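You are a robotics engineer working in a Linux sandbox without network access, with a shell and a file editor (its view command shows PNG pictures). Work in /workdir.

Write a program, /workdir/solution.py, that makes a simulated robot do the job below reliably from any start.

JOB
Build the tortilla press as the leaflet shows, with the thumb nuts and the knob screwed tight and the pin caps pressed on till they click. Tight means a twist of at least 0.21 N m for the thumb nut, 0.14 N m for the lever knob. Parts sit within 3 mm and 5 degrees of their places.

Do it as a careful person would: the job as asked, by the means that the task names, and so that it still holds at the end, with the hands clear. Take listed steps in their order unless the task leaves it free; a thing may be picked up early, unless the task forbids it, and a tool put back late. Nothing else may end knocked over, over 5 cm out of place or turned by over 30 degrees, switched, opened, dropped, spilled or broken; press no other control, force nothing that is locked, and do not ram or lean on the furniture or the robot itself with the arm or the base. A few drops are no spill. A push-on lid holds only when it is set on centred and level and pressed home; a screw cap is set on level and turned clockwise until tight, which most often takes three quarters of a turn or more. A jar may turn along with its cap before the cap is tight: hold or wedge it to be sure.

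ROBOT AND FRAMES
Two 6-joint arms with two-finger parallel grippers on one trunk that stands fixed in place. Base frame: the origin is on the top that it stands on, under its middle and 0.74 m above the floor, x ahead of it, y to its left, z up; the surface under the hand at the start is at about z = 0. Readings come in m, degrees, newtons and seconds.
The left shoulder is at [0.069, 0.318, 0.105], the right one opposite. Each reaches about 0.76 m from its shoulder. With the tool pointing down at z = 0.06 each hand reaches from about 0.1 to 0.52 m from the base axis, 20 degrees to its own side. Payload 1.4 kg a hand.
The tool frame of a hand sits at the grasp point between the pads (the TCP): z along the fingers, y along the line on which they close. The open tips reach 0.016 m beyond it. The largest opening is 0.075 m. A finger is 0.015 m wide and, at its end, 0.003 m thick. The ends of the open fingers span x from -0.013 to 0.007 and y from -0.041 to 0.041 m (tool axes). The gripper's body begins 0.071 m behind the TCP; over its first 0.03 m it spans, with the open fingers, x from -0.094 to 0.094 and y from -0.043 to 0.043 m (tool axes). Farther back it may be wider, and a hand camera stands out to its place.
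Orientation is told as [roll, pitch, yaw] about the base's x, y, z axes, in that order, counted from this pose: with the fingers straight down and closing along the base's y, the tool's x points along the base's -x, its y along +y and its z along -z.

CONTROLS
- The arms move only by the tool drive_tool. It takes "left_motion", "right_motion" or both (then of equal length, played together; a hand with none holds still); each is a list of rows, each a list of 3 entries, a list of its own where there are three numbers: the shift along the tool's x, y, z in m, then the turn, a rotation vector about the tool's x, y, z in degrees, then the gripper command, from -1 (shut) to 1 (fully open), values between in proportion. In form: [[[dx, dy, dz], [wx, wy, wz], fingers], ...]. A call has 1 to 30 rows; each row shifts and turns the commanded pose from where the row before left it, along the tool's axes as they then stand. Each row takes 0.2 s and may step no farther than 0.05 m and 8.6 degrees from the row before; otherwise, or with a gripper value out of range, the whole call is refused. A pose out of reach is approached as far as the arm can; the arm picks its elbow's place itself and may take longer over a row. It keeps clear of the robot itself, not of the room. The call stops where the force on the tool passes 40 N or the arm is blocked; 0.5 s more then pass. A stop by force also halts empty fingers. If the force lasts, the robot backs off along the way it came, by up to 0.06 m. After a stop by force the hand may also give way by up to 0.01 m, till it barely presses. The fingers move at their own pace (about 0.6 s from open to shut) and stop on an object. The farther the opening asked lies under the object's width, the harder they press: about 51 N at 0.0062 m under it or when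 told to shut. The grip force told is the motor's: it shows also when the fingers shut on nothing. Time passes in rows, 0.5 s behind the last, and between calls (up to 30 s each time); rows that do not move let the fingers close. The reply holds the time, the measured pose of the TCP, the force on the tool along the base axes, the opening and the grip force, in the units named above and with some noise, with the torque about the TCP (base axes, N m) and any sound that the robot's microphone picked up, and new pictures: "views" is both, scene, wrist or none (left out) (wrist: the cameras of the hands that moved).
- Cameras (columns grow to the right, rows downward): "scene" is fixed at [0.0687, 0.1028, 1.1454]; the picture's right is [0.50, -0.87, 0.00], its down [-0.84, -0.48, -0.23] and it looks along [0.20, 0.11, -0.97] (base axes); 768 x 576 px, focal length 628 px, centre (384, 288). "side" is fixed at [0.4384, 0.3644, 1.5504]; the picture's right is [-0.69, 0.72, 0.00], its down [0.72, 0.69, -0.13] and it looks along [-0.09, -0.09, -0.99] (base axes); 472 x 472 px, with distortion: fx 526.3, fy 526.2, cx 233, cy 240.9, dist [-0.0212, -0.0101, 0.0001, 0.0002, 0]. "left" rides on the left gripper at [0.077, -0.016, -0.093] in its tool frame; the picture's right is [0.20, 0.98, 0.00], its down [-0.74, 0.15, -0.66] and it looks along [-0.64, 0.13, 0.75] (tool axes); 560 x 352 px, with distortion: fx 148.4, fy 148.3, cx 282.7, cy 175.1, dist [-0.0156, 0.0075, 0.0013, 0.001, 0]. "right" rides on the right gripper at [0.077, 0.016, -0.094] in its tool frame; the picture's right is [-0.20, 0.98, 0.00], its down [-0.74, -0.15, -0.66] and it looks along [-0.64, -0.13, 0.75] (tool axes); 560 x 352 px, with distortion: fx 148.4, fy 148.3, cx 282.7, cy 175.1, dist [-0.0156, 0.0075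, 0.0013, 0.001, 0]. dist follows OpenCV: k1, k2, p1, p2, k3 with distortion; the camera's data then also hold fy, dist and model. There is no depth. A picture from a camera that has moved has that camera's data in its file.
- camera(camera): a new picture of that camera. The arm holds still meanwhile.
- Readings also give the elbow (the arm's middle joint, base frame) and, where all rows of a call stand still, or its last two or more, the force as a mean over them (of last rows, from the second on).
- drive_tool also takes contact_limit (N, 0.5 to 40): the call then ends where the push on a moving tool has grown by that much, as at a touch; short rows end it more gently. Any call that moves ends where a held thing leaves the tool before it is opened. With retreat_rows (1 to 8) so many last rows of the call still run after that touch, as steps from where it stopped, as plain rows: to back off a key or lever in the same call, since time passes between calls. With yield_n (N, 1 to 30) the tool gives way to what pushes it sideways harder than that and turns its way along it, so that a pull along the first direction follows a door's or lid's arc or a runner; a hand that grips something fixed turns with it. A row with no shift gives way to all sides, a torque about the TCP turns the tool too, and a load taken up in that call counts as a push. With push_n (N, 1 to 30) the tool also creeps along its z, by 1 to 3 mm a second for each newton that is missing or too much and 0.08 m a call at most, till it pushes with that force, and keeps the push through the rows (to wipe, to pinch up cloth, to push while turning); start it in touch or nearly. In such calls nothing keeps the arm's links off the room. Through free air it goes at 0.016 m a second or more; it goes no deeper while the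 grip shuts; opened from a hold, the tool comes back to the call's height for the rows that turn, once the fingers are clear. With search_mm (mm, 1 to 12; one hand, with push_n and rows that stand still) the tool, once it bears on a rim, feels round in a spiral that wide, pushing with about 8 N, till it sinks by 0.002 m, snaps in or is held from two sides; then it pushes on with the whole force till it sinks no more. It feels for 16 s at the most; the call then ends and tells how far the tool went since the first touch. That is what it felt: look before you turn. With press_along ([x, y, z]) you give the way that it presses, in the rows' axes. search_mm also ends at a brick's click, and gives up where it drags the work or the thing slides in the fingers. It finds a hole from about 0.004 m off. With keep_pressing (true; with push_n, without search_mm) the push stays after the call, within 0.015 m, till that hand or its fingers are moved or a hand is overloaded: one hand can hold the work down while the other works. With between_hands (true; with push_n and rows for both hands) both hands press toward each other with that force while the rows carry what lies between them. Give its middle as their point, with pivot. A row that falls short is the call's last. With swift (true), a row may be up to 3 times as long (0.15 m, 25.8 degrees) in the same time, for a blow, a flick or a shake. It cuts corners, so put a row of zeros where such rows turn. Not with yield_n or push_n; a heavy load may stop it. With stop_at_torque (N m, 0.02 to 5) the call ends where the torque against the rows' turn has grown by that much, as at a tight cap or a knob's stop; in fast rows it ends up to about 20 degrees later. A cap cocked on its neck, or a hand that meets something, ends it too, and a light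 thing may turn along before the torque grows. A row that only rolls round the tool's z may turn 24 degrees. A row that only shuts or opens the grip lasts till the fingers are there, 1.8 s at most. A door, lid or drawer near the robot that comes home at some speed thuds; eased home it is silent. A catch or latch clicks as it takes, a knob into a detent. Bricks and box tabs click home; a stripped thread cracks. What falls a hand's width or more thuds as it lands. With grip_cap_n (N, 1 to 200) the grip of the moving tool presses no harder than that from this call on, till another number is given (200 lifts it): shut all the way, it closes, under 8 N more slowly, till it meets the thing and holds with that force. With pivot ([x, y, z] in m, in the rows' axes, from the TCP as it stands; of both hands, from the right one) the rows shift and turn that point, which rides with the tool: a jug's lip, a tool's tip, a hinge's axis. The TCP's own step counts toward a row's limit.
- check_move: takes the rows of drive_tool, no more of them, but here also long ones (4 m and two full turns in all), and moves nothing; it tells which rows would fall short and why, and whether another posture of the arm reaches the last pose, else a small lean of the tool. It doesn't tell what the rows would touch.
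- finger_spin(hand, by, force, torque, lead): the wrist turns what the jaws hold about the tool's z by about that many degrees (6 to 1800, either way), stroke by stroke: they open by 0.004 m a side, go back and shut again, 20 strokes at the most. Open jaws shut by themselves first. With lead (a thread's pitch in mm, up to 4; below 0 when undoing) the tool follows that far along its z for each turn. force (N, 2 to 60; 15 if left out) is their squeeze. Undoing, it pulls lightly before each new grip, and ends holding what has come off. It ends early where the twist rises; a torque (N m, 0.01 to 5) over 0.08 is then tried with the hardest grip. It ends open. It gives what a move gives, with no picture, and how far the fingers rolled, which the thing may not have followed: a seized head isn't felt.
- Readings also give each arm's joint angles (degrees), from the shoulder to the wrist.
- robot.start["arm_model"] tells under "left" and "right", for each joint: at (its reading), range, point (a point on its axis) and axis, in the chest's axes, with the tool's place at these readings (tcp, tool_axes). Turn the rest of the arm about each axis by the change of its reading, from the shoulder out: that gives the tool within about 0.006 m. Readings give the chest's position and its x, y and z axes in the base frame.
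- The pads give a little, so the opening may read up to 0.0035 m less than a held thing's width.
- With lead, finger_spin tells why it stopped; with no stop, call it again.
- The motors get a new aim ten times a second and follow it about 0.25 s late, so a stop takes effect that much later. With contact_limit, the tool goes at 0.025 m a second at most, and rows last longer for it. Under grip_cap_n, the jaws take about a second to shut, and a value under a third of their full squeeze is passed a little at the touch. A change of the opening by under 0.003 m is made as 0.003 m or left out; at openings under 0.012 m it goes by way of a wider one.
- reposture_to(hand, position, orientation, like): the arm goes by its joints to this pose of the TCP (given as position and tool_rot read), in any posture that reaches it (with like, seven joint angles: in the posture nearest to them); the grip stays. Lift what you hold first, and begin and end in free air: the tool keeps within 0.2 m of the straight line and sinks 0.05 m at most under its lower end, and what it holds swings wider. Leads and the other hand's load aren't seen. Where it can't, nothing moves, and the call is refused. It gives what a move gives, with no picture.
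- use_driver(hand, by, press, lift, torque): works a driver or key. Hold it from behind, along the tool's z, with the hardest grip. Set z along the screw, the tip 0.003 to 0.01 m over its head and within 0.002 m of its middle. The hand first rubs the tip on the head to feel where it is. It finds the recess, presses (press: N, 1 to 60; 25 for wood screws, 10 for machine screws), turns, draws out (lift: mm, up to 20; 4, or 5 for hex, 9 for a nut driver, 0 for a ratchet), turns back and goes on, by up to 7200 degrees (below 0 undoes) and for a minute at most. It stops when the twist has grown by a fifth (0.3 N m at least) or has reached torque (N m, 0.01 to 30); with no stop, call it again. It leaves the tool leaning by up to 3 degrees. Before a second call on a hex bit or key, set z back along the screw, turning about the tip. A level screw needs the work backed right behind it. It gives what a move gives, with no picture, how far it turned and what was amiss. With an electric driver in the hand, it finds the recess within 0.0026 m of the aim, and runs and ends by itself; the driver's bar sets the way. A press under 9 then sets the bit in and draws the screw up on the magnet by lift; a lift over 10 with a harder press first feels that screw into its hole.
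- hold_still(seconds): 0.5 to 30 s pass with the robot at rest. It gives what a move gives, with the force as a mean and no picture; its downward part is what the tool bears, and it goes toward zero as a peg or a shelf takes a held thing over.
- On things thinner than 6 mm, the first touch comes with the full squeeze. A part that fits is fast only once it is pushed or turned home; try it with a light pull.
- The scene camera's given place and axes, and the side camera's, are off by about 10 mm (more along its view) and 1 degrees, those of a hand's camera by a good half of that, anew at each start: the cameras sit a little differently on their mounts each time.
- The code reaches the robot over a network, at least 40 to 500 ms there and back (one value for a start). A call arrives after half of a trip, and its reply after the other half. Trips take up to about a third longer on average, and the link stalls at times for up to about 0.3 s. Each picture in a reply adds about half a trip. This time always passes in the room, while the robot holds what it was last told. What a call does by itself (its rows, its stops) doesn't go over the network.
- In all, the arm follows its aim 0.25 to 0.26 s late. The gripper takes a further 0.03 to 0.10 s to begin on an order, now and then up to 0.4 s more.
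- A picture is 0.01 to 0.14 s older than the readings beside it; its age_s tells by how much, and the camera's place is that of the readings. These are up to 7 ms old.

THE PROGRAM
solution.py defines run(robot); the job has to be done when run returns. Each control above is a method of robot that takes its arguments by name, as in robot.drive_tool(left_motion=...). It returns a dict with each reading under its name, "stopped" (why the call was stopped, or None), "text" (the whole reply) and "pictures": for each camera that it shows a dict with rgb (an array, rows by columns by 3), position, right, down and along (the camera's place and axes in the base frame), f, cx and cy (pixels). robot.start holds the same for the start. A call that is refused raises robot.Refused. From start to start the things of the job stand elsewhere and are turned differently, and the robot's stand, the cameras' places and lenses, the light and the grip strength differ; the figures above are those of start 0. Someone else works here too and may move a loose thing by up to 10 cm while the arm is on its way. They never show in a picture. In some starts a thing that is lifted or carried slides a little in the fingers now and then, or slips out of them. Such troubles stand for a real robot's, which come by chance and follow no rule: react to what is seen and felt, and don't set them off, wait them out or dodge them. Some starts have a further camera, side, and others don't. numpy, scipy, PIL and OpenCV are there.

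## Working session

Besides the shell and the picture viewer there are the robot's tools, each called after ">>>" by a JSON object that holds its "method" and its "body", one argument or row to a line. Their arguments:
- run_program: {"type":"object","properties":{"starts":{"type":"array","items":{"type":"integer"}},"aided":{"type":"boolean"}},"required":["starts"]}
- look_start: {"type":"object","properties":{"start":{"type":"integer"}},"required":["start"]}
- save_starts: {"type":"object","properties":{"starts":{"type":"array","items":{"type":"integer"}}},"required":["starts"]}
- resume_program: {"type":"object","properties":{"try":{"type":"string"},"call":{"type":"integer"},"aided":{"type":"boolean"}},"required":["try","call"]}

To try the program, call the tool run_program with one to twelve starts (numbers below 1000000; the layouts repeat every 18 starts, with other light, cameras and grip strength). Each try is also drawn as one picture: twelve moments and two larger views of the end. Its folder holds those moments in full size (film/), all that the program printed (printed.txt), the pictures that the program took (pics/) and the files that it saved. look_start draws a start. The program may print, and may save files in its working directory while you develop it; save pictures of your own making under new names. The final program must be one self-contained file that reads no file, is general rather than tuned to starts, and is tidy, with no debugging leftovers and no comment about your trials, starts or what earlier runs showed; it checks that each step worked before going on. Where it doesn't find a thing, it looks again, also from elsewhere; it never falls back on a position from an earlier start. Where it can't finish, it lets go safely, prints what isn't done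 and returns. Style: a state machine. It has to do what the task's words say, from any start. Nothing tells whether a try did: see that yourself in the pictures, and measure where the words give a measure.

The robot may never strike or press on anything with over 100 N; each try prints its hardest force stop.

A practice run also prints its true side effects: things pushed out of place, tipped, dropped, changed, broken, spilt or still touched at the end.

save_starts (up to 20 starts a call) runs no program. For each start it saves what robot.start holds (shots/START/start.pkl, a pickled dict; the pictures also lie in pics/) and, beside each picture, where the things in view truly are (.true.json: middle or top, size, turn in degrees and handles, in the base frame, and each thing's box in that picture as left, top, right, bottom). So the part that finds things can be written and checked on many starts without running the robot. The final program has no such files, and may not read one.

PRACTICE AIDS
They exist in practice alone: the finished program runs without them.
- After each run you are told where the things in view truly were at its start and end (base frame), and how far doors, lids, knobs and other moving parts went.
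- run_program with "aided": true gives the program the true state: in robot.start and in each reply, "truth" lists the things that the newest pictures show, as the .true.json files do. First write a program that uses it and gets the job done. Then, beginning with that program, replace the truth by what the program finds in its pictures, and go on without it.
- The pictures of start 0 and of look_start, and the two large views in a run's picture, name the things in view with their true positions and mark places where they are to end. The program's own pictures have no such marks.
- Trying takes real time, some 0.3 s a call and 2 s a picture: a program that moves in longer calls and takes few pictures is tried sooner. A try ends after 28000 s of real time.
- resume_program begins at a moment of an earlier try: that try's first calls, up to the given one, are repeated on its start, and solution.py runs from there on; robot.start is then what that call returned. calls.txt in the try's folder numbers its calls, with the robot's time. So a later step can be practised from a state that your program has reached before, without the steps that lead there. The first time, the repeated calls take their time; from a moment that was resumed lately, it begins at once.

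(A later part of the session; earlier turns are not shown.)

```bash
cd /workdir; cat src/s06*.py src/s07*.py src/s10*.py
```

```text
# ---------------------------------------------------------------------------------------------
# Keeping clear of things
# ---------------------------------------------------------------------------------------------

SIGHT = 0.04
ROOMY = 0.015
JOINT_PACE = np.array([1.6, 1.6, 1.3, 1, 1, 1])
WALL_WAYS = np.array([X, Y, -Y])
LINK_BALL_COUNT = sum(map(len, LINK_BALLS.values()))


def shape_distance(shape, points):
    """How far points, given in a shape's frame, lie outside its boxes."""
    nearest = np.full(len(points), np.inf)
    for middle, half, rounding in shape.boxes:
        x, y, z = (np.abs(points - middle) - half + (rounding, rounding, 0)).T
        flat = np.hypot(np.maximum(x, 0), np.maximum(y, 0)) + np.minimum(np.maximum(x, y), 0) - rounding
        outside = np.hypot(np.maximum(flat, 0), np.maximum(z, 0))
        nearest = np.minimum(nearest, outside + np.minimum(np.maximum(flat, z), 0))
    return nearest


def shape_clearance(shape, T, centres, radii):
    """The gap between a shape at T and each of a stack of ball sets, up to SIGHT."""
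    gaps = np.full(len(centres), SIGHT)
    local = apply(inv(T), centres)
    beyond = np.abs(local - shape.middle) - (shape.high - shape.low) / 2
    sets, balls = np.nonzero(np.maximum(np.maximum(beyond[..., 0], beyond[..., 1]), beyond[..., 2])
                             < radii + SIGHT)
    np.minimum.at(gaps, sets, shape_distance(shape, local[sets, balls]) - radii[balls])
    return gaps


class Space:
    """What one arm has to keep clear of.

    solids: (shape, pose) pairs. load: the (shape, pose in the hand) of what is carried.
    walls: how far they stand along WALL_WAYS. other: the other arm's balls.
    """

    def __init__(self, arm, opening, solids, walls, other=None, load=None):
        self.arm, self.opening, self.walls, self.other, self.load = arm, opening, walls, other, load
        self.solids = solids + [(STAND, np.eye(4))]
        self.skeleton = np.vstack([apply(T, shape.skeleton) for shape, T in self.solids])

    def clearance(self, qs):
        parts = np.array_split(qs, 1 + len(qs) // 250)
        return np.concatenate([self.some_clearance(part) for part in parts if len(part)] + [[]])

    def some_clearance(self, qs):
        centres, radii = self.arm.balls(qs, self.opening)
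        gaps = np.full(len(qs), SIGHT)
        if self.load:
            shape, seat = self.load
            held = self.arm.frames(qs)[-1] @ seat
            load, none = apply(held, shape.skeleton), np.zeros(len(shape.skeleton))
            centres, radii = np.concatenate([centres, load], 1), np.r_[radii, none]
            gaps = shape_clearance(STAND, np.eye(4), load, none + ROOMY)
            offsets = self.skeleton - apply(held, shape.middle)[:, None]
            sets, points = np.nonzero((offsets ** 2).sum(-1) < (shape.radius + SIGHT) ** 2)
            local = np.einsum("ni,nij->nj", offsets[sets, points], held[sets, :3, :3]) + shape.middle
            np.minimum.at(gaps, sets, shape_distance(shape, local))
        gaps = np.minimum(gaps, (centres[..., 2] - radii).min(1))
        gaps = np.minimum(gaps, (self.walls - centres @ WALL_WAYS.T - radii[:, None]).min((1, 2)))
        low, high = centres.min((0, 1)) - 0.1, centres.max((0, 1)) + 0.1
        for shape, T in self.solids:
            middle = apply(T, shape.middle)
            if norm(middle - np.clip(middle, low, high)) < shape.radius:
                first = 2 if shape is STAND else 0
                gaps = np.minimum(gaps, shape_clearance(shape, T, centres[:, first:], radii[first:]))
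        far_balls = slice(LINK_BALL_COUNT, None)
        for i in range(4):
            own = norm(centres[:, far_balls] - centres[:, i:i + 1]) - radii[far_balls] - radii[i]
            gaps = np.minimum(gaps, own.min(1))
        if self.other:
            gaps = np.minimum(gaps, ball_clearance(centres, radii, *self.other))
        return gaps

    def zone_gap(self, qs):
        """How far the hand, where it is read to be, keeps from the zones round the arms' feet."""
        balls = self.arm.hand_balls(self.opening)[len(PALM_BALLS):]
        centres = apply(self.arm.as_read(qs), balls[:, :3])
        return np.min([shape_clearance(FOOT_ZONE, mount, centres, balls[:, 3]) for mount in MOUNTS.values()], 0)

    def rate(self, poses, ways, length):
        """A cost for standing at each of poses and leaving it along its way; inf if impossible."""
        distances = (0, 0.004, length / 2, length)
        stops = raised(poses.reshape(-1, 1, 4, 4), distances, np.reshape(ways, (-1, 1, 3)))
        qs = self.arm.solve(stops)
        slack = self.arm.slack(qs).min(1)
        slack[np.nan_to_num(np.abs(np.diff(qs, axis=1)).max((1, 2))) > 30] = -99
        costs = np.full(len(stops), np.inf)
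        good = np.flatnonzero(slack > 1.5)
        gaps = self.clearance(qs[good].reshape(-1, 6)).reshape(len(good), len(distances))
        cramped = 3 * (1 - np.minimum(gaps[:, 1:].min(1) / 0.008, 1)) ** 2
        strained = 2 * (1 - np.minimum(slack[good] / 10, 1)) ** 2 + 0.3 * (qs[good, 0, 5] / 90) ** 2
        barred = 5 * ramp(np.minimum(self.zone_gap(qs[good, 0]), self.zone_gap(qs[good, -1])), 0.02, -0.015)
        costs[good] = np.where(gaps.min(1) > 0.3 * MM, cramped + strained + barred, np.inf)
        for mishap in self.arm.mishaps:
            errors = inv(mishap) @ stops[:, 0]
            costs += 3 * ramp(norm(errors[:, :3, 3]), 0.09, 0.04) * ramp(np.trace(errors, axis1=1, axis2=2), 3.7, 4)
        return costs.reshape(poses.shape[:-2])

    def nudged(self, q, way):
        """Joint angles near q with the hand shifted by about way."""
        for _ in range(3):
            J = body_jacobian(q) * np.r_[1, 1, 1, 0.05, 0.05, 0.05][:, None]
            J[:, (q > self.arm.high - 3) | (q < self.arm.low + 3)] = 0
            wanted = np.r_[way @ chain(q)[-1][:3, :3] / 3, 0, 0, 0]
            q = q + np.linalg.solve(J.T @ J + 2e-7 * np.eye(6), J.T @ wanted)
            q = np.clip(q, self.arm.low + 2, self.arm.high - 2)
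        return q

    def route(self, start, goal):
        """A list of joint angles from start to goal through free air, or None."""
        ends = np.array([start, goal])
        end_gaps, end_zone_gaps = self.clearance(ends) - 0.5 * MM, self.zone_gap(ends) - 1 * MM
        end_points = self.arm.frames(ends)[-1][:, :3, 3]
        if end_gaps[1] < -1.5 * MM:
            return None

        def passable(qs, margin):
            away = norm(self.arm.frames(qs)[-1][:, None, :3, 3] - end_points)
            return ((self.clearance(qs) >= np.minimum((end_gaps + 0.12 * away).min(1), margin))
                    & (self.zone_gap(qs) >= np.minimum((end_zone_gaps + 0.2 * away).min(1), margin + 0.01)))

        line = start + np.outer((0, 0.15, 0.35, 0.5, 0.65, 0.85, 1), goal - start)
        nodes = [self.nudged(q, Z * height) for q in line for height in (0.025, 0.055, 0.09, 0.14, 0.2)]
        nodes += [self.nudged(q, np.r_[aside, height]) for q in ends[np.minimum(end_gaps, end_zone_gaps) < ROOMY]
                  for aside in disc(0.045, corners=8) for height in (0, 0.04)]
        random = np.random.default_rng(0)
        for margin, extra in ((ROOMY, 0), (ROOMY / 2, 60), (ROOMY / 3, 200), (ROOMY / 6, 200)):
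            scattered = np.array(nodes)[random.integers(len(nodes), size=extra)]
            scattered = scattered + random.normal(0, 1, (extra, 6)) * (12, 12, 12, 18, 18, 25)
            vias = np.vstack([nodes, scattered[self.arm.slack(scattered) > 2]])
            path = self.search(np.vstack([ends, vias[passable(vias, margin)]]),
                               lambda qs: passable(qs, margin).all())
            if path is not None:
                return path
        return None

    def search(self, nodes, passable):
        """The shortest passable way from the first node to the second; edges are tried lazily."""
        heights = self.arm.frames(nodes)[-1][:, 2, 3]
        lengths = norm((nodes[:, None] - nodes) * JOINT_PACE)
        costs = lengths ** 1.1 * (1 + (8 if self.load else 1) * np.maximum.outer(heights, heights)) + 15
        tried = np.zeros(costs.shape, bool)
        for _ in range(150):
            before = dijkstra(costs, indices=0, return_predecessors=True)[1]
            if before[1] < 0:
                return None
            order = [1]
            while order[0] != 0:
                order.insert(0, before[order[0]])
            for a, b in zip(order, order[1:]):
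                if not tried[a, b]:
                    tried[a, b] = tried[b, a] = True
                    if not passable(np.linspace(nodes[a], nodes[b], int(lengths[a, b] / 2) + 3)):
                        costs[a, b] = costs[b, a] = 0
                        break
            else:
                return nodes[order]
        return None


def ball_clearance(centres, radii, others, other_radii):
    """The gap between each of a stack of ball sets and one further set, up to SIGHT."""
    gaps = np.full(len(centres), SIGHT)
    low = (others - other_radii[:, None]).min(0) - SIGHT
    high = (others + other_radii[:, None]).max(0) + SIGHT
    sets, balls = np.nonzero(norm(centres - np.clip(centres, low, high)) < radii)
    if len(sets):
        between_balls = cdist(centres[sets, balls], others) - other_radii
        np.minimum.at(gaps, sets, between_balls.min(1) - radii[balls])
    return gaps


# ---------------------------------------------------------------------------------------------
# How each kind of part is gripped, lies and goes into its place
# ---------------------------------------------------------------------------------------------

Grip = namedtuple("Grip", "pose cost")
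CLEARANCE = 0.006


class Handling(namedtuple("Handling", "widths grips turns seat_turns way travel marks")):
    """A part goes in against its way, from travel off, which is CLEARANCE before it could touch.

    turns leave its shape as it is, seat_turns its fit. widths are those that its grips close on,
    marks the points that have to meet (both in mm).
    """

    @property
    def width(self):
        return max(self.widths) * MM

    @property
    def keys(self):
        return np.array(self.marks) * MM

    @property
    def weights(self):
        return 1 - 0.7 * np.abs(self.way)


def at(x=0, y=0, z=0):
    return shift(x * MM, y * MM, z * MM)


def pinch(point, leans, depth, yaw=0, tilt=0, cost=0.0):
    """Grips that close along y turned by yaw and tilt, with point (mm) that far beyond the TCP."""
    return [Grip(at(*point) @ turn(2, yaw) @ turn(0, tilt) @ turn(1, lean) @ DOWN @ at(z=-depth), cost + (lean / 45) ** 2)
            for lean in leans]


def squared(grip):
    """A slightly tilted grip as it is once the fingers have turned the part flat against them."""
    closing, point = grip[:3, 1], apply(grip, PINCH)
    R = Rotation.from_rotvec(np.cross(closing, unit(closing * (1, 1, 0))) * (abs(closing[2]) < 0.5)).as_matrix()
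    return pose(R, point - R @ point) @ grip


def both_ways(point, leans, depth, yaw=0, **options):
    return pinch(point, leans, depth, yaw, **options) + pinch(point, leans, depth, yaw + 180, **options)


def low_pinch(point, depth, **options):
    """Grips on a flat part: those that lean far stand higher, to keep the fingers off the table."""
    return pinch(point, FINE_LEANS, depth, **options) + pinch(np.add(point, (0, 0, 2)), (-54, -45, 45), depth, **options)


LEANS = (-60, -52, -45, -37, -30, -15, 0, 15, 30, 45)
FINE_LEANS = range(-36, 37, 9)
ONCE, TWICE, ALL_ROUND = turn(2, [0]), turn(2, [0, 180]), turn(2, np.arange(0, 360, 15))
EIGHT_FLATS, ANY_ROLL = turn(1, np.arange(0, 360, 45)), turn(1, np.arange(0, 360, 15))
HANDLING = {
    "fork": Handling((37.4, 27.6), pinch((0, 0, 75), LEANS, 2) + pinch((0, 0, 56), (-90, -75, -60), 2)
                     + both_ways((0, 16.8, 78), LEANS, 2, yaw=90, cost=3),
                     TWICE, TWICE, Z, 0.021, [(0, FORK_STUD_Y, 0), (0, -FORK_STUD_Y, 0)]),
    "hinge": Handling((37.4, 27.6), pinch((0, 0, 33), LEANS, 2) + both_ways((0, 16.8, 36), LEANS, 2, yaw=90, cost=3),
                      TWICE, TWICE, Z, 0.021, [(0, HINGE_STUD_Y, 0), (0, -HINGE_STUD_Y, 0)]),
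    "plate": Handling([28], [grip for x, cost in ((7.5, 0), (-4, 1), (-15, 2.5))
                              for grip in both_ways((x, 0, 34), range(-60, 43, 6), 3, cost=cost)],
                      ONCE, ONCE, Z, 0.037, [(PLATE_HOLE_X, 0, 20), (PEGS_X, 0, 0)]),
    "lever": Handling([28], [grip for x in (0, -30, 30, -60, 60, -85)
                              for grip in both_ways((x, 0, 12), LEANS, 8, cost=(x / 50) ** 2)]
                      + [grip for x in (60, 85, 108) for end, yaw in ((-x, 0), (x, 180))
                         for grip in pinch((end, 0, 14), range(-48, -27, 4), 8, yaw, cost=1 + (x / 50) ** 2)],
                      ONCE, ONCE, Z, 0.03, [(LEVER_HOLE_X, 0, 0), (LEVER_STUD_X, 0, 0)]),
    "pad": Handling([28], [grip for x in (0, -26, 26) for grip in low_pinch((x, 0, 11), 10, cost=abs(x) / 20)]
                    + [grip for x in (0, -26, 26) for tilt in (-14, 14)
                       for grip in pinch((x, 0, 14), FINE_LEANS, 10, tilt=tilt, cost=5 + abs(x) / 20)],
                    TWICE, TWICE, Z, 0.018, [(25, 0, 0), (-25, 0, 0)]),
    "nut": Handling([27], low_pinch((0, 0, 11), 10.5), ALL_ROUND, ALL_ROUND, Z, 0.017, [(0, 0, 0)]),
    "knob": Handling([35], pinch((0, 0, 23), LEANS, 6), ALL_ROUND, ALL_ROUND, Z, 0.017, [(0, 0, 0)]),
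    "pin": Handling([21.4], both_ways((0, 10.5, 0), FINE_LEANS, 10.5, yaw=90),
                    EIGHT_FLATS, ANY_ROLL, Y, 0.059, [(0, -SHANK, 0)]),
    "cap": Handling([21.9], both_ways((0, -2, 0), FINE_LEANS, 10.5, yaw=90),
                    EIGHT_FLATS, ANY_ROLL, -Y, 0.0215, [(0, CAP_HALF, 0)]),
}

SCREWED, SWIVELLING, WATCHED = ("nut", "knob"), ("plate", "lever"), ("plate", "lever", "pin")
HOLDS = {"pin": both_ways((0, 10.5, 0), range(-90, 91, 15), 10.5, yaw=90),
         "cap": both_ways((0, -2, 0), range(-90, 91, 15), 10.5, yaw=90)}

MASSES = {"plate": 0.53, "fork": 0.32, "hinge": 0.27, "lever": 0.12, "nut": 0.055, "pin": 0.05,
          "pad": 0.04, "knob": 0.03, "cap": 0.01}
# How far a part may sit from its place, as deviations in mm and degrees.
PLAY = {"fork": ((0.5, 0.5, 0.1), (0.1, 0.1, 0.4)), "hinge": ((0.5, 0.5, 0.1), (0.1, 0.1, 0.4)),
        "plate": ((1, 1.5, 0.1), (0.1, 0.1, 1)), "lever": ((1, 1.5, 0.3), (0.3, 0.3, 1)),
        "pad": ((0.6, 0.6, 0.1), (0.1, 0.1, 1)), "nut": (0.3, 0.2), "knob": (0.3, 0.2),
        "pin": ((0.5, 1.5, 0.5), (1, 30, 1)), "cap": ((0.5, 1.5, 0.5), (1, 30, 1))}
CENTRES_OF_MASS = {"plate": (0.0075, 0, 0.015), "fork": (0, 0, 0.026), "hinge": (0, 0, 0.01)}


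def spiral(step, axis=2, yaw=0.0):
    """Poses spread evenly (step in mm) across an axis, ever farther out and turned a little to and fro."""
    angles = np.arange(11) * 137.5
    arms = np.outer(step * MM * np.sqrt(np.arange(11)), X)
    return raised(turn(2, yaw * np.sin(angles * 2 * DEG)), 1, (turn(axis, angles)[:, :3, :3] @ arms[..., None])[..., 0])


# Where to try next, from its supposed place, when a part has come down on a rim.
SIDEWAYS = np.array([at(y=1.2 * step) for step in (0, 1, -1, 2, -2, 3, -3, 4, -4)])
TAPS = {"plate": SIDEWAYS, "lever": SIDEWAYS, "fork": spiral(1.1, yaw=0.9), "hinge": spiral(1.1, yaw=0.8),
        "pad": spiral(1.1, yaw=1.5), "nut": spiral(0.9), "knob": spiral(0.9),
        "pin": spiral(1.6, 1), "cap": spiral(1.6, 1)}


# The leaflet's steps: each part with its place on a part that is already there.
Step = namedtuple("Step", "name kind anchor seat")
LEAFLET = [
    Step("lever bracket", "fork", "base", at(FORK_X, 0, BOARD_TOP)),
    Step("hinge bracket", "hinge", "base", at(HINGE_X, 0, BOARD_TOP)),
    *(Step(f"thumb nut {n}", "nut", "base", at(x, y, BOARD_TOP + FOOT)) for n, (x, y) in enumerate(STUDS, 1)),
    Step("plate", "plate", "base", at(0, 0, BOARD_TOP)),
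    Step("hinge pin", "pin", "hinge bracket", at(0, EAR_OUTSIDE, HINGE_HOLE_Z)),
    Step("hinge cap", "cap", "hinge bracket", at(0, -EAR_OUTSIDE - CAP_HALF, HINGE_HOLE_Z)),
    Step("wear pad", "pad", "plate", at(PEGS_X, 0, RIB_TOP)),
    Step("lever", "lever", "base", at(FORK_X - LEVER_HOLE_X, 0, BOARD_TOP + RIB_TOP + PAD_TOP)),
    Step("lever pin", "pin", "lever bracket", at(0, EAR_OUTSIDE, FORK_HOLE_Z)),
    Step("lever cap", "cap", "lever bracket", at(0, -EAR_OUTSIDE - CAP_HALF, FORK_HOLE_Z)),
    Step("knob", "knob", "lever", at(LEVER_STUD_X, 0, LEVER_TOP)),
]


def grip_poses(kind):
    return np.array([grip.pose for grip in HANDLING[kind].grips])


def grip_costs(kind):
    return np.array([grip.cost for grip in HANDLING[kind].grips])


# ---------------------------------------------------------------------------------------------
# Choosing hands, grips and places
# ---------------------------------------------------------------------------------------------

HOVER = 0.035
WIDE, NARROW = 0.014, 0.007
STROKE_STEP = 12
SNAP_FORCE = 18.0
FURTHER_RELAY = 12.0

# grip: the hand in the thing's frame. way: along which it leaves. place: where the thing goes.
Move = namedtuple("Move", "cost arm thing grip way place is_relay")
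Strokes = namedtuple("Strokes", "cost arm axis grip sweep")
Options = namedtuple("Options", "poses ways costs")


def cheapest(poses, ways, costs):
    """Keeps the cheapest option in each row."""
    rows, best = np.arange(len(costs)), costs.argmin(1)
    return Options(poses[rows, best], np.broadcast_to(ways, costs.shape + (3,))[rows, best], costs[rows, best])


def yielding(arm, qs, way):
    """A cost for how far the aims must lie beyond the hand to press along way."""
    aims = qs + joint_torques(qs, [(6, PINCH, way * SNAP_FORCE)]) * (1 / NM_PER_DEGREE + arm.joints.sag)
    lead = norm((chain(aims)[-1] - chain(qs)[-1])[:, :3, 3])
    return 2 * (lead / 0.1) ** 2 + 5 * ramp(arm.slack(aims), 2, -4)


class Planner(Finder):
    def room(self, arm, opening, without, alone=False):
        """An empty hand's space with the other arm parked, or left out."""
        space, other = self.space(arm, opening, without, carrying=False), self.other(arm)
        space.other = None if alone else other.balls(self.parking(other), FULL_OPENING)
        return space

    def rate_picks(self, arm, thing, T, ask=False):
        """For each grip, the best way to take a thing lying at T: from above, or about along the fingers."""
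        how = HANDLING[thing.kind]
        space = self.room(arm, how.width + WIDE, [thing])
        poses = T @ how.turns @ grip_poses(thing.kind)[:, None]
        backs = unit(np.maximum(-poses[..., :3, 2], (-1, -1, 0.65)))
        poses, ways = np.concatenate([poses, poses], 1), np.concatenate([np.broadcast_to(Z, backs.shape), backs], 1)
        costs = space.rate(poses, ways, HOVER) + 2 * (1 - ways[..., 2])
        if ask:
            costs[self.barred(space, poses, ways, costs + grip_costs(thing.kind)[:, None])] = np.inf
        return cheapest(poses, ways, costs)

    def barred(self, space, poses, ways, costs):
        """Which picks to drop: those near an arm's foot, but for a few that the robot says it allows."""
        arm, near, allowed = space.arm, np.isfinite(costs), 0
        qs = arm.solve(raised(poses[near][:, None], (HOVER, HOVER / 2, 0), ways[near][:, None]))
        near[near.copy()] = np.minimum(space.zone_gap(qs[:, 0]), space.zone_gap(qs[:, -1])) < 0.022
        worth = near & (costs < costs[~near].min(initial=np.inf))
        for i in np.argsort(np.where(worth, costs, np.inf), None)[:min(worth.sum(), 30)]:
            i = np.unravel_index(i, costs.shape)
            for each in self.arms:
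                self.park(each)
            if abs(arm.opening - space.opening) > 1 * MM:
                self.set_fingers(arm, space.opening)
            outward = unit(min(((poses[i] - mount)[:3, 3] * (1, 1, 0) for mount in MOUNTS.values()), key=norm))
            hover, grip = arm.solve(raised(raised(poses[i], (HOVER, 0), ways[i]), -0.003, outward))
            outside = space.nudged(hover, outward * 0.08)
            stations = [arm.q, OVERLOOK + SWIVEL * outside[0] / 2, outside]
            if self.permits(arm, [*np.linspace(*stations[:2], 8)[1:], *np.linspace(*stations[1:], 8)[1:], hover, grip]):
                near[i], allowed = False, allowed + 1
                if allowed == 4:
                    break
        return near

    def rate_puts(self, arm, thing, T, pin=None):
        """For each grip, the best way to bring a thing to T.

        A close fit needs a bent elbow, and a cap the other hand on its pin.
        """
        how = HANDLING[thing.kind]
        poses, way = T @ how.seat_turns @ grip_poses(thing.kind)[:, None], T[:3, :3] @ how.way
        costs = self.room(arm, how.width + NARROW, [thing], pin).rate(poses, way, how.travel)
        good = np.isfinite(costs)
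        if thing.kind in SWIVELLING:
            elbows = np.minimum(*(arm.solve(raised(poses[good], height))[:, 2] for height in (0, how.travel)))
            costs[good] += 8 * ramp(elbows, -35, -62) ** 2
        if pin:
            costs[good] += self.rate_pairs(arm, poses[good], pin)[1].min(0, initial=np.inf)
        return cheapest(poses, way, costs)

    def rate_holds(self, arm, thing):
        """The ways to take hold of a pin's head or a cap where it sits."""
        space = self.room(arm, HANDLING[thing.kind].width + WIDE, [thing], alone=True)
        poses = thing.pose @ ANY_ROLL @ np.array([grip.pose for grip in HOLDS[thing.kind]])[:, None]
        costs = space.rate(poses, -poses[..., :3, 2], HOVER)
        return poses[np.isfinite(costs)], costs[np.isfinite(costs)]

    def rate_pairs(self, arm, poses, pin):
        """The other hand's holds on a pin, and the cost of each with each of this hand's poses at the cap."""
        other, way = self.other(arm), pin.pose[:3, 1]
        if not len(poses) or arm.side * way[1] > 0:
            return [], np.zeros((0, len(poses)))
        holds, costs = self.rate_holds(other, pin)
        if not len(holds):
            return [], np.zeros((0, len(poses)))
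        qs, other_qs = arm.solve(poses), other.solve(holds)
        balls, (others, radii) = arm.balls(qs, 0.03), other.balls(other_qs, 0.03)
        gaps = np.array([ball_clearance(*balls, centres, radii) for centres in others])
        costs = (costs + yielding(other, other_qs, -way))[:, None] + yielding(arm, qs, way)
        return holds, np.where(gaps > 0.004, costs + 3 * ramp(gaps, 0.025, 0) ** 2, np.inf)

    def plan_move(self, things, T, pin=None):
        """The best move of one of things to T, or else to a place from which it can go on to T."""
        puts = {arm: self.rate_puts(arm, things[0], T, pin) for arm in self.arms}
        picks = {(thing, arm): self.rate_picks(arm, thing, thing.pose, ask=True) for thing in things for arm in self.arms}
        move = min((self.join(arm, thing, picks[thing, arm], puts[arm]) for thing, arm in picks),
                   key=lambda move: move.cost)
        if move.cost > 4 + min(options.costs.min() for options in puts.values()):
            for thing in things:
                relay = self.plan_relay(thing, {arm: picks[thing, arm] for arm in self.arms}, puts)
                move = relay if relay and relay.cost + 2 < move.cost else move
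        if move.cost > 100:
            raise Trouble(f"no grip takes the {things[0].kind} to its place")
        return move

    def join(self, arm, thing, picks, puts):
        costs = picks.costs + puts.costs + grip_costs(thing.kind)
        i = costs.argmin()
        grip = inv(thing.pose) @ picks.poses[i]
        return Move(costs[i], arm, thing, grip, picks.ways[i], puts.poses[i] @ inv(grip), False)

    def plan_regrip(self, thing):
        """The best grip on a part where it sits."""
        picks = {arm: self.rate_picks(arm, thing, thing.pose) for arm in self.arms}
        move = min((self.join(arm, thing, picks[arm], picks[arm]) for arm in self.arms), key=lambda move: move.cost)
        if move.cost > 100:
            raise Trouble(f"no hand can take the {thing.kind} again")
        return move

    def vacant_spots(self, thing):
        """Poses at which a thing could lie on the table, and how far from everything else."""
        cells = grid(np.arange(80) * 0.01, np.arange(-100, 100) * 0.01, [0.005])
        gaps = np.minimum((self.walls - cells @ WALL_WAYS.T).min(1), cells[:, 0])
        for shape, T in [(t.shape, t.pose) for t in self.things if t is not thing] + [(STAND, np.eye(4))]:
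            for height in (0, 0.03):
                gaps = np.minimum(gaps, shape_distance(shape, apply(inv(T), cells + Z * height)))
        random = np.random.default_rng(len(self.belief.frames) + int(self.reply["t"]))
        spots = stands(random.uniform((0.05, -0.7, 0), (0.62, 0.7, 360), (12000, 3))) @ GUISES[thing.kind].lying
        body = grid(*(np.linspace(a, b, 2 + int((b - a) / 0.02)) for a, b in zip(thing.shape.low[:2], thing.shape.high)), [0])
        i, j = np.moveaxis(np.rint(apply(spots, body)[..., :2] / 0.01).astype(int), -1, 0)
        room = gaps.reshape(80, 200)[np.clip(i, 0, 79), np.clip(j + 100, 0, 199)].min(1)
        return spots[room > 0.015], room[room > 0.015]

    def plan_relay(self, thing, picks, puts):
        """A move to a free place on the table, where some hand can take the thing anew."""
        spots, room = self.vacant_spots(thing)
        puts = {arm: options._replace(costs=np.minimum(options.costs, options.costs.min() + FURTHER_RELAY))
                for arm, options in puts.items()}
        turns = HANDLING[thing.kind].turns
        poses = turns[turns[:, 2, 2] > 0.99][::1 + len(turns) // 12] @ grip_poses(thing.kind)[:, None]
        spots, room = (values[:300000 // poses[..., 0, 0].size] for values in (spots, room))
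        first, second = [], []
        for arm in self.arms:
            into, tools = inv(arm.foot.pose), spots[:, None, None] @ poses
            slack = np.minimum(*(arm.slack(unchain(into @ shift(z=z) @ tools) - arm.joints.offsets) for z in (0, HOVER)))
            costs = 2 * ramp(slack.max(2), 12, 0) ** 2 + 1e3 * (slack.max(2) < 3) + grip_costs(thing.kind)
            first.append((costs + picks[arm].costs).min(1))
            second.append((costs + puts[arm].costs).min(1))
        extras = 2 * ramp(room, 0.045, 0.01) ** 2 + 2 * norm(spots[:, :3, 3] - thing.centre)
        hopes = np.min(first, 0) + np.min(second, 0) + extras
        best = None
        for i in np.argsort(hopes)[:25]:
            if hopes[i] > (best.cost - 0.7 if best else 100):
                break
            there = {arm: self.rate_picks(arm, thing, spots[i]) for arm in self.arms}
            move = min((self.join(arm, thing, picks[arm], there[arm]) for arm in self.arms), key=lambda m: m.cost)
            cost = move.cost + extras[i] + min(self.join(arm, thing, there[arm], puts[arm]).cost for arm in self.arms)
            if cost < (best.cost if best else 100):
                best = move._replace(cost=cost, is_relay=True)
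        return best

    def plan_set_down(self, arm):
        """The move that puts what a hand holds on a free place near by."""
        thing, how = arm.held, HANDLING[arm.held.kind]
        spots, room = self.vacant_spots(thing)
        costs = 2 * ramp(room, 0.045, 0.01) ** 2 + 5 * norm(spots[:, :3, 3] - thing.centre)
        poses = spots[:, None] @ how.turns[::1 + len(how.turns) // 12] @ inv(thing.local)
        costs = np.where((arm.slack(arm.solve(poses)) > 8) & (poses[..., 2, 2] < -0.4), costs[:, None], np.inf)
        likeliest = costs.argsort(None)[:300]
        poses, costs = poses.reshape(-1, 4, 4)[likeliest], costs.ravel()[likeliest]
        costs += self.room(arm, how.width + WIDE, [thing]).rate(poses, Z, HOVER)
        if not np.isfinite(costs).any():
            raise Trouble(f"there is no place for the {thing.kind}")
        return Move(costs.min(), arm, thing, inv(thing.local), Z, poses[costs.argmin()] @ thing.local, True)

    def plan_strokes(self, thing, T):
        """The hand and grip that can turn a part at its seat T farthest in one stroke."""
        plans = []
        for arm in self.arms:
            axes, grips = T @ turn(2, -np.arange(0, 360, STROKE_STEP)), grip_poses(thing.kind)
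            space = self.room(arm, HANDLING[thing.kind].width + WIDE, [thing])
            poses = axes @ grips[:, None]
            costs = space.rate(poses, Z, 0.02)
            costs[np.isfinite(costs)] += 3 * (space.zone_gap(arm.solve(poses[np.isfinite(costs)])) < 0.02)
            for limit, extra in ((2.6, 0), (6, 10)):
                runs = np.stack([np.roll(costs < limit, -k, 1) for k in range(len(axes))], -1).cumprod(-1).sum(-1)
                for grip, run, cost in zip(grips, runs, grip_costs(thing.kind)):
                    sweep = min(run.max() - 1, 15) * STROKE_STEP
                    if sweep > 0:
                        start = (run.argmax() + (run.max() - 1 - sweep // STROKE_STEP) // 2) % len(axes)
                        plans.append(Strokes(200 / sweep + cost + extra, arm, axes[start], grip, sweep))
        if not plans:
            raise Trouble(f"no hand can turn the {thing.kind}")
        return min(plans, key=lambda plan: plan.cost)
```

```bash
cd /workdir; cat src/s09*.py
```

```text
# ---------------------------------------------------------------------------------------------
# Finding the parts
# ---------------------------------------------------------------------------------------------

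# A sighting counts when its likeness in colour plus twice its edge score reaches the bar.
Guise = namedtuple("Guise", "count paint lying yaws bar")
GUISES = {
    "base": Guise(1, "wood", shift(), range(-90, 90, 10), 2.0),
    "plate": Guise(1, "wood", shift(), range(0, 360, 10), 1.85),
    "leaflet": Guise(1, "print", turn(1, 30), range(-42, 43, 7), 1.9),
    "lever": Guise(1, "wood", shift(), range(0, 180, 5), 1.85),
    "hinge": Guise(1, "light", shift(), range(0, 180, 9), 1.85),
    "fork": Guise(1, "dark", shift(), range(0, 180, 9), 1.7),
    "rest": Guise(1, "wood", shift(), range(0, 180, 10), 1.6),
    "pad": Guise(1, "light", shift(), range(0, 180, 15), 2.0),
    "knob": Guise(1, "red", shift(), range(0, 360, 360), 1.9),
    "nut": Guise(4, "brass", shift(), range(0, 360, 360), 1.8),
    "pin": Guise(2, "dark", at(z=11.2), range(0, 360, 12), 1.35),
    "cap": Guise(2, "red", at(z=11.1), range(-60, 90, 60), 1.4),
}
RIVALS = (("base", "plate"), ("leaflet",), ("lever", "hinge", "fork", "rest", "pad"), ("knob", "nut", "pin", "cap"))
GROOVES = [end @ at(x, 29) for end in TWICE for x in (-30, 30)]
TWO_ENDED, PROVEN = ("base", "plate", "lever", "cap"), 4.0
RING, MATCH = 32, 0.5
SWIVEL = np.eye(6)[0]
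OVERLOOK, DRAWN_UP, LEANING_OUT = np.array([(0, 0, -5, 85, 0, 0), (0, -22, -8, 78, 0, 0), (0, 10, -20, 80, 0, 0)])
TOUR = ((0, 90), (45, -100), (-40, 0), (15, 0), (-55, 100), (0, -100), (60, 90), (-55, -100))


@cache
def probes(kind):
    """Points inside a part as it lies, and two rings round it: on the table and at its top."""
    shape, lying = SHAPES[kind], GUISES[kind].lying
    points = np.random.default_rng(0).uniform(shape.low, shape.high, (4000, 3))
    inner = np.any([(points @ normals.T < offsets - 1 * MM).all(1) for normals, offsets, *_ in shape.solids], 0)
    body = apply(lying, shape.points)
    hull = cv2.convexHull(body[:, :2].astype(np.float32), clockwise=False)[:, 0]
    sides = np.roll(hull, -1, 0) - hull
    ends = np.cumsum(norm(sides))
    stations = np.linspace(0, ends[-1], RING, endpoint=False)
    i = np.searchsorted(ends, stations)
    along = unit(sides[i])
    rim = hull[i] + sides[i] - along * (ends[i] - stations)[:, None]
    rim += along[:, ::-1] * (1, -1) * (0.005 + 0.04 * shape.radius)
    return np.vstack([ring(rim, 0), ring(rim, body[:, 2].max()), apply(lying, points[inner][:48])])


@cache
def marks(kind):
    """The edges of a part that would lie elsewhere if it were turned end for end."""
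    shape = copy.copy(SHAPES[kind])
    odd = cKDTree(apply(TWICE[1], shape.points)).query(shape.points)[0] > 2 * MM
    shape.samples = [np.vstack(shape.samples)[odd]]
    return shape.done()


def marks_proof(picture, kind, T, hidden):
    """How much better a part's marks meet the picture's edges at T than turned end for end."""
    fits = [refine(picture, marks(kind), U, spread(0.3, 0.1), hidden, np.zeros(6)) for U in T @ TWICE]
    return sum(sign * (fit.score - 0.22) * fit.size for sign, fit in zip((1, -1), fits) if fit)


def mouth_proof(picture, kind, T, hidden):
    """Whether a cap's end that faces the camera has a hole in it, or none, as it should at T."""
    facing = unit(inv(T)[:3, 3])[1]
    face = np.vstack([disc(radius, corners=16) for radius in (6.8, 8, 1.2, 2.5, 3.8)])
    points = apply(T, ring(face, np.sign(facing) * CAP_HALF, "y") * MM)
    if abs(facing) < 0.5 or norm(T[:3, 3]) > 0.3 or hidden(points).any() or not picture.cells(points)[0].all():
        return 0.0
    values, plane = picture.rgb[picture.cells(points)][:, 0], np.c_[face, np.ones(len(face))]
    misses = values - plane @ np.linalg.lstsq(plane[:32], values[:32], rcond=None)[0]
    rim, middle = (np.sqrt(np.mean(some ** 2)) for some in (misses[:32], misses[32:]))
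    return np.sign(facing) * np.clip(6 * (middle / (rim + 0.5) - 1.9), -5, 5) * (rim < 5)


def painted_share(picture, kind, T, hidden):
    """How much of what can be seen of a part at T has the part's colour."""
    points = apply(T @ inv(GUISES[kind].lying), probes(kind)[2 * RING:])
    cells = picture.cells(points)
    shown = (cells[0] > 0) & ~hidden(points)
    return picture.paints[GUISES[kind].paint][cells][shown].sum() / (shown.sum() + 1)


def largest_first(thing):
    return thing.kind == "leaflet", -thing.shape.radius


def stands(spots):
    """Poses on the table from rows of x, y and yaw."""
    poses = turn(2, spots[:, 2])
    poses[:, :2, 3] = spots[:, :2]
    return poses


def onto_table(camera, points):
    """Where the lines of sight through points meet the table, all in the camera's frame."""
    fall = np.maximum(-points @ camera[2, :3], 0.1 * norm(points))
    return points * (camera[2, 3] / fall)[..., None]


def resemblance(picture, kind, cells, free):
    """From a part's probes: the share of it in free view, and how much that looks like the part."""
    free = free * (cells[0] > 0)
    paint, table = (picture.paints[name][cells] * free for name in (GUISES[kind].paint, "table"))
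    shown = free[..., 2 * RING:].mean(-1)
    painted = (paint + free - table)[..., 2 * RING:].mean(-1) / np.maximum(shown, 0.01) - 1
    other = free - paint if kind == "leaflet" else np.maximum(table, 0.4 * (free - paint))
    clear = np.maximum(other[..., :RING], other[..., RING:2 * RING])
    known = np.maximum(np.minimum(free[..., :RING], free[..., RING:2 * RING]), clear)
    return shown, np.maximum(painted, 0) * (clear + 0.5 * (1 - known)).mean(-1)


class Search:
    """Looks through one picture for parts of the right colour and outline with table round them."""

    def __init__(self, picture, camera, hidden):
        self.picture, self.into, self.eye = picture, inv(camera), camera[:3, 3]
        columns, rows = (np.arange(2, size, 4) for size in picture.size)
        self.rays = picture.rays(grid(rows, columns)[:, ::-1])
        covered = hidden(onto_table(camera, self.rays)).reshape(len(rows), -1).astype(np.uint8)
        self.free = 1 - cv2.resize(cv2.dilate(covered, np.ones((2, 2))), tuple(picture.size))

    def match(self, kind, poses, in_view):
        """Scores for poses on the table; they fade where less than the share in_view is shown."""
        scores = []
        for some in np.array_split(poses, 1 + len(poses) // 1000):
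            cells = self.picture.cells(apply(self.into @ some, probes(kind)))
            shown, likeness = resemblance(self.picture, kind, cells, self.free[cells])
            scores.append(likeness * ramp(shown, in_view - 0.3, in_view))
        return np.concatenate(scores)

    def candidates(self, kind, count, walls, in_view):
        """The likeliest poses on the table for a kind of part."""
        shape, guise = SHAPES[kind], GUISES[kind]
        breadth = np.median(shape.high - shape.low)
        step, centre = np.clip(breadth / 5, 0.004, 0.02), probes(kind)[2 * RING:].mean(0)
        places = grid(np.arange(-0.02, walls[0] + 0.02, step), np.arange(-walls[2], walls[1], step), centre[2:])
        far, cells = norm(places - self.eye), self.picture.cells(apply(self.into, places))
        painted = cv2.dilate(self.picture.paints[guise.paint], np.ones((5, 5)))[cells] > 0.5
        places = places[painted & (self.picture.paints["table"][cells] < 0.6) & (self.free[cells] > 0) & (cells[0] > 0)
                        & (self.eye[2] > 0.4 * far) & (self.picture.focal[0] * breadth > 8 * far)]
        spots = np.c_[np.repeat(places[:, :2], len(guise.yaws), 0), np.tile(guise.yaws, len(places))]
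        spots[:, :2] -= apply(turn(2, spots[:, 2]), centre)[:, :2]
        scores = self.match(kind, stands(spots), in_view)
        found = []
        while len(found) < count and len(spots) and scores.max() > 0.6 * MATCH:
            spot = spots[scores.argmax()]
            scores[norm(spots[:, :2] - spot[:2]) < max(0.6 * shape.radius, 0.016)] = 0
            for share in (0.5, 0.25):
                near = spot + grid(*[range(-2, 3)] * 3) * share * (step, step, guise.yaws.step % 360)
                values = self.match(kind, stands(near), in_view)
                spot = near[values > values.max() - 0.01].mean(0)
            found.append(stands(spot[None])[0])
        return found


class Finder(Rig):
    """Keeps track of which things are found and which are missing."""

    def __init__(self, robot):
        super().__init__(robot)
        self.missing = [Thing(self.belief, kind) for kind, guise in GUISES.items() for _ in range(guise.count)]
        self.fixed_cameras = {name: Frame(self.belief, None, Picture(data).stated_pose, spread((10, 10, 15), 1))
                              for name, data in robot.start["pictures"].items() if name not in SIDES}

    def forget(self, thing):
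        thing.hand_to(None)
        self.things.remove(thing)
        self.missing.append(thing)

    def doubt(self, viewer, thing):
        """How far, across the line of sight, a thing may lie from where a camera expects it."""
        T, _, covariance = self.belief.relation(viewer, thing)
        sight = unit(inv(T)[:3, 3] - thing.shape.middle)
        A = (np.eye(3) - np.outer(sight, sight)) @ adjoint(pose(None, -thing.shape.middle))[:3]
        return np.sqrt(np.trace(A @ covariance @ A.T))

    def recheck(self, picture, viewer, thing, leeway=None):
        """Measures a thing that lies on the table; forgets it if it plainly is not there."""
        hidden, guise = self.screen(viewer, [thing]), GUISES[thing.kind]

        def probe(T):
            points = apply(T @ inv(guise.lying), probes(thing.kind))
            return picture.cells(points), ~hidden(onto_table(viewer.pose, points))

        T = inv(viewer.pose) @ thing.pose
        doubt = self.doubt(viewer, thing) / thing.shape.radius
        (rows, columns), free = probe(T)
        shown = (free & (rows > 0))[2 * RING:]
        if doubt > 0.6 + 0.006 / thing.shape.radius or (shown.mean() < 0.15 and thing.kind != "base"):
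            return None
        fit = self.observe(picture, viewer, thing, leeway,
                           lambda U: doubt < 0.2 or resemblance(picture, thing.kind, *probe(U))[1] > 0.3)
        sight = viewer.pose[:3, 3] - thing.centre
        pixels = picture.focal[0] * np.median(thing.shape.high - thing.shape.low) / norm(sight)
        if doubt < 0.3 and pixels > 8 and not (fit and 1.3 + 2 * fit.score > guise.bar):
            bare = (picture.paints["table"][rows, columns][2 * RING:] * shown).mean()
            plain = shown.mean() > 0.85 and norm(sight) < 0.25 and unit(sight)[2] > 0.7
            if bare > (0.55 if fit or thing.kind != "base" else 0.12) or plain and not (fit and thing.kind == "base"):
                self.forget(thing)
                return None
        if fit:
            thing.seen_close |= norm(sight) < 0.3 and shown.mean() > 0.6
            self.tell_ends(picture, viewer, thing)
        return fit

    def tell_ends(self, picture, viewer, thing):
        """Weighs the marks that tell one end of a thing from the other; turns it round if they say so."""
        if thing.kind in TWO_ENDED and thing.proof < 5 * PROVEN:
            T, hidden = inv(viewer.pose) @ thing.pose, self.screen(viewer, [thing])
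            thing.proof += (mouth_proof if thing.kind == "cap" else marks_proof)(picture, thing.kind, T, hidden)
            if thing.proof < -1:
                thing.rebase(TWICE[1])
                thing.proof = -thing.proof

    def crowded(self, thing, viewer):
        """Whether a thing would lie in another, or could be one of its kind that is known already."""
        points = apply(thing.pose @ inv(GUISES[thing.kind].lying), probes(thing.kind)[2 * RING:])
        for other in self.things:
            if (shape_distance(other.shape, apply(inv(other.pose), points)) < 0).mean() > 0.2:
                return True
            if other.kind == thing.kind and norm(other.centre - thing.centre) < 0.015 + 2.5 * self.doubt(viewer, other):
                return True
        return False

    def try_place(self, picture, viewer, thing, stand):
        """Sets a missing thing where the search puts it, and gives its fit there."""
        guise = GUISES[thing.kind]
        thing.put(None, stand @ guise.lying, spread(0.01, 0.01))
        thing.blur(thing.looseness((60, 60, 0.15), (0.05, 0.05, 0.45 * guise.yaws.step)))
        if self.crowded(thing, viewer):
            return None
        T, _, prior = self.belief.relation(viewer, thing)
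        sight = unit(inv(T)[:3, 3] - thing.shape.middle)
        located = np.pad(np.eye(3) - np.outer(sight, sight), (0, 3)) / (0.002 + 0.045 * thing.shape.radius) ** 2
        fit = fit_shape(picture, thing.shape, T, np.linalg.inv(np.linalg.inv(prior) + located), self.screen(viewer))
        return fit if fit and fit.score > GOOD_FIT and fit.size > 15 else None

    def offers(self, picture, viewer, search, kind, leniency):
        """Places where a missing kind of part seems to lie, as (merit, kind, stand)."""
        wanted, in_view = [thing for thing in self.missing if thing.kind == kind], 0.9 - leniency
        places = search.candidates(kind, len(wanted) + 2, self.walls, in_view) if wanted else []
        if wanted and kind == "pin":
            places += [t.pose @ groove for t in self.things if t.kind == "rest" for groove in GROOVES]
        for stand in places:
            score = search.match(kind, stand[None], in_view)[0]
            fit = score > MATCH and self.try_place(picture, viewer, wanted[0], stand)
            if fit and score + 2 * fit.score > GUISES[kind].bar - leniency:
                yield score + 2 * fit.score - GUISES[kind].bar, kind, stand

    def scan(self, picture, viewer, leniency=0.0):
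        """Checks the known things in a picture, and looks through it for the missing ones."""
        for thing in sorted(self.things, key=largest_first):
            if thing.parent is None:
                self.recheck(picture, viewer, thing, self.leeway(thing) if thing.kind == "cap" else None)
        search = Search(picture, viewer.pose, self.screen(viewer))
        self.note_table(picture, viewer, search)
        for kinds in RIVALS:
            offers = [offer for kind in kinds for offer in self.offers(picture, viewer, search, kind, leniency)]
            for _, kind, stand in sorted(offers, key=lambda offer: -offer[0]):
                thing = next((thing for thing in self.missing if thing.kind == kind), None)
                fit = thing and self.try_place(picture, viewer, thing, stand)
                if fit:
                    self.belief.absorb(viewer, thing, fit)
                    self.missing.remove(thing)
                    self.things.append(thing)
                    thing.proof, thing.seen_close = 0.0, False
                    self.tell_ends(picture, viewer, thing)
            if offers:
                search = Search(picture, viewer.pose, self.screen(viewer))

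    def note_table(self, picture, viewer, search):
        """Walls may stand at the table's edges: widens the free room to the table that is surely there."""
        table = cv2.erode(((picture.paints["table"] > 0.7) & (search.free > 0)).astype(np.uint8), np.ones((5, 5)))
        rays = search.rays[table[2::4, 2::4].ravel() > 0]
        rays = rays[-rays @ viewer.pose[2, :3] > 0.35 * norm(rays)]
        if len(rays) > 50:
            J = viewer.jacobian()
            errors = 2 * np.linalg.cholesky(J @ self.belief.covariance @ J.T).T
            reaches = [np.sort(apply(camera, onto_table(camera, rays)) @ WALL_WAYS.T, 0)[-8]
                       for camera in viewer.pose @ twist(np.vstack([errors, -errors]))]
            self.walls = np.maximum(self.walls, np.min(reaches, 0))

    def look(self, arm, *wanted, others=0):
        """Measures the wanted things, and some others in view; tells whether it saw the first."""
        picture = self.wrist_picture(arm)
        into = inv(arm.camera.pose)
        points = {t: apply(into, t.centre) for t in self.things if t not in wanted and t.parent is None}
        shown = [t for t, point in points.items() if picture.shows(point, picture.project(point))]
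        shown.sort(key=lambda t: norm(points[t]) - 1.5 * t.shape.radius)
        fits = {}
        for thing in sorted({*wanted, *shown[:others]}, key=largest_first):
            if thing is arm.held and thing.kind == "pin":
                continue  # It swings in the fingers along this camera's line of sight.
            measure = self.recheck if thing.parent is None else self.observe
            fits[thing] = measure(picture, arm.camera, thing, self.leeway(thing) if thing in wanted else None)
        return fits.get(wanted[0]) is not None

    def scan_with(self, camera, leniency=0.0):
        """Scans a new picture from a hand, or from a fixed camera given by name."""
        if camera in self.arms:
            self.scan(self.wrist_picture(camera), camera.camera, leniency)
        else:
            self.scan(self.picture(camera), self.fixed_cameras[camera], leniency)

    def parking(self, arm):
        """A posture drawn up and swung as far out of the way as the walls allow."""
        qs = np.vstack([LEANING_OUT, *[DRAWN_UP] * 7]) + np.outer((80, 80, 60, 40, 20, 10, 0, -15), SWIVEL) * arm.side
        gaps = Space(arm, FULL_OPENING, [], self.walls).clearance(qs)
        return qs[np.minimum(gaps, 0.02).argmax()]

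    def park(self, arm):
        q = self.parking(arm)
        if np.abs(arm.q - q).max() > 8:
            self.travel(arm, q)

    def view(self, arm, thing, avoid=()):
        """Brings a hand's camera near a thing, away from the places to avoid; tells whether it could."""
        yaw, lean, back, aside = grid(np.arange(0, 360, 20), (20, 0, -20, -40), (0, 0.03, 0.07), (0.03, 0, -0.04)).T
        poses = shift(*thing.centre) @ turn(2, yaw) @ turn(1, lean) @ DOWN
        poses = poses @ twist(np.outer(aside, np.r_[X, 0, 0, 0]) - np.outer(back + 0.07 + thing.shape.radius / 2, np.r_[Z, 0, 0, 0]))
        qs, eyes = arm.solve(poses), (poses @ arm.camera.local)[:, :3, 3]
        sights = unit(eyes - thing.centre)
        costs = norm(qs - arm.q) / 150 + back / 0.05 + np.abs(aside) / 0.06 + 3 * np.abs(sights[:, 2] - 0.8)
        if thing.kind == "cap":
            costs -= 5 * np.abs(sights @ thing.pose[:3, 1])
        for eye in avoid:
            costs += 3 * ramp(norm(eyes - eye), 0.15, 0)
        good, space = np.flatnonzero(arm.slack(qs) > 4), self.space(arm, FULL_OPENING)
        good = good[np.minimum(space.clearance(qs[good]), space.zone_gap(qs[good])) > 0.025]
        if len(good):
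            self.travel(arm, qs[good[costs[good].argmin()]], FULL_OPENING)
        return len(good) > 0

    def watch(self, arm, thing, base, key=0, postures=()):
        """Brings a hand's camera to where it best tells how a part, near one of its keys, stands to the base.

        It keeps clear of the other arm, also in further postures. Tells whether it found a place.
        """
        how, other, count = HANDLING[thing.kind], self.other(arm), 8000
        point, random = apply(thing.pose, how.keys[key]), np.random.default_rng(int(self.reply["t"]))
        yaw, lean, tilt, far = random.uniform((0, -70, -30, 0.07), (360, 30, 30, 0.24), (count, 4)).T
        poses = turn(2, yaw) @ turn(1, lean) @ turn(0, tilt) @ DOWN
        sights = unit(np.c_[random.uniform((-0.9, -0.7), (0.9, 0.1), (count, 2)), np.ones(count)]) * far[:, None]
        poses[:, :3, 3] = point - (poses[:, :3, :3] @ apply(arm.camera.local, sights)[..., None])[..., 0]
        qs = arm.solve(poses)
        qs = qs[arm.slack(qs) > 4][:400]
        space, balls = self.space(arm, FULL_OPENING), [other.balls(q, FULL_OPENING / 2) for q in (other.q, *postures)]
        space.other = tuple(map(np.concatenate, zip(*balls)))
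        qs = qs[np.minimum(space.clearance(qs), space.zone_gap(qs)) > 0.025][:60]
        priors = {thing: spread(3, 3), base: spread(3, 1)}
        assemblies = {each: self.assembly(each) for each in priors}

        def vagueness(q):
            total = 0.0
            with arm.supposing(q):
                for each, (members, shape) in assemblies.items():
                    T = inv(arm.camera.pose) @ each.pose
                    chosen = arm.lens.outline(shape, T, self.screen(arm.camera, members), gap=4)[0]
                    motion = arm.lens.sensitivity(shape, T, chosen)
                    after = np.linalg.inv(np.linalg.inv(priors[each]) + motion.T @ motion / (1 + len(chosen) / 100))
                    for mark in how.keys:
                        A = adjoint(inv(thing.pose @ shift(*mark)) @ each.pose)[:3] * how.weights[:, None]
                        total += np.trace(A @ after @ A.T)
            return total

        for q in sorted(qs, key=vagueness)[:3]:
            with suppress(Trouble):
                self.travel(arm, q, FULL_OPENING)
                return True
        return False

    def tour(self, wanted):
        """Looks over the table from ever more places, and ever less strictly, while wanted() holds."""
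        for leniency in (0.0, 0.15, 0.3):
            for swivel, roll in TOUR:
                for name in self.fixed_cameras:
                    if wanted():
                        self.scan_with(name, leniency)
                for arm in self.arms:
                    q = OVERLOOK + arm.side * np.array([swivel, 0, 0, 0, 0, roll])
                    if wanted() and self.space(arm, FULL_OPENING).clearance(q[None])[0] > ROOMY:
                        self.travel(arm, q, FULL_OPENING)
                        self.scan_with(arm, leniency)

    def seek(self, kind, wanted):
        """Looks for the missing things of a kind where they were last, then all over the table."""
        for thing in [thing for thing in self.missing if thing.kind == kind and thing.seen_close]:
            for arm in self.nearest_arms(thing):
                if wanted():
                    self.park(self.other(arm))
                    if self.view(arm, thing):
                        self.scan_with(arm)
        if wanted():
            for arm in self.arms:
                self.park(arm)
        self.tour(wanted)

    def inspect(self, thing, arms):
        """Looks at a thing from close by until it is measured and its ends are told apart."""
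        eyes = []
        for arm in [arm for arm in arms for _ in range(2)]:
            if thing not in self.things or thing.seen_close and (thing.kind not in TWO_ENDED or thing.proof > PROVEN):
                return
            self.park(self.other(arm))
            if self.view(arm, thing, eyes):
                eyes.append(arm.camera.pose[:3, 3])
                self.scan_with(arm)

    def nearest_arms(self, thing):
        return sorted(self.arms, key=lambda arm: norm(arm.mount[:3, 3] - thing.centre))
```

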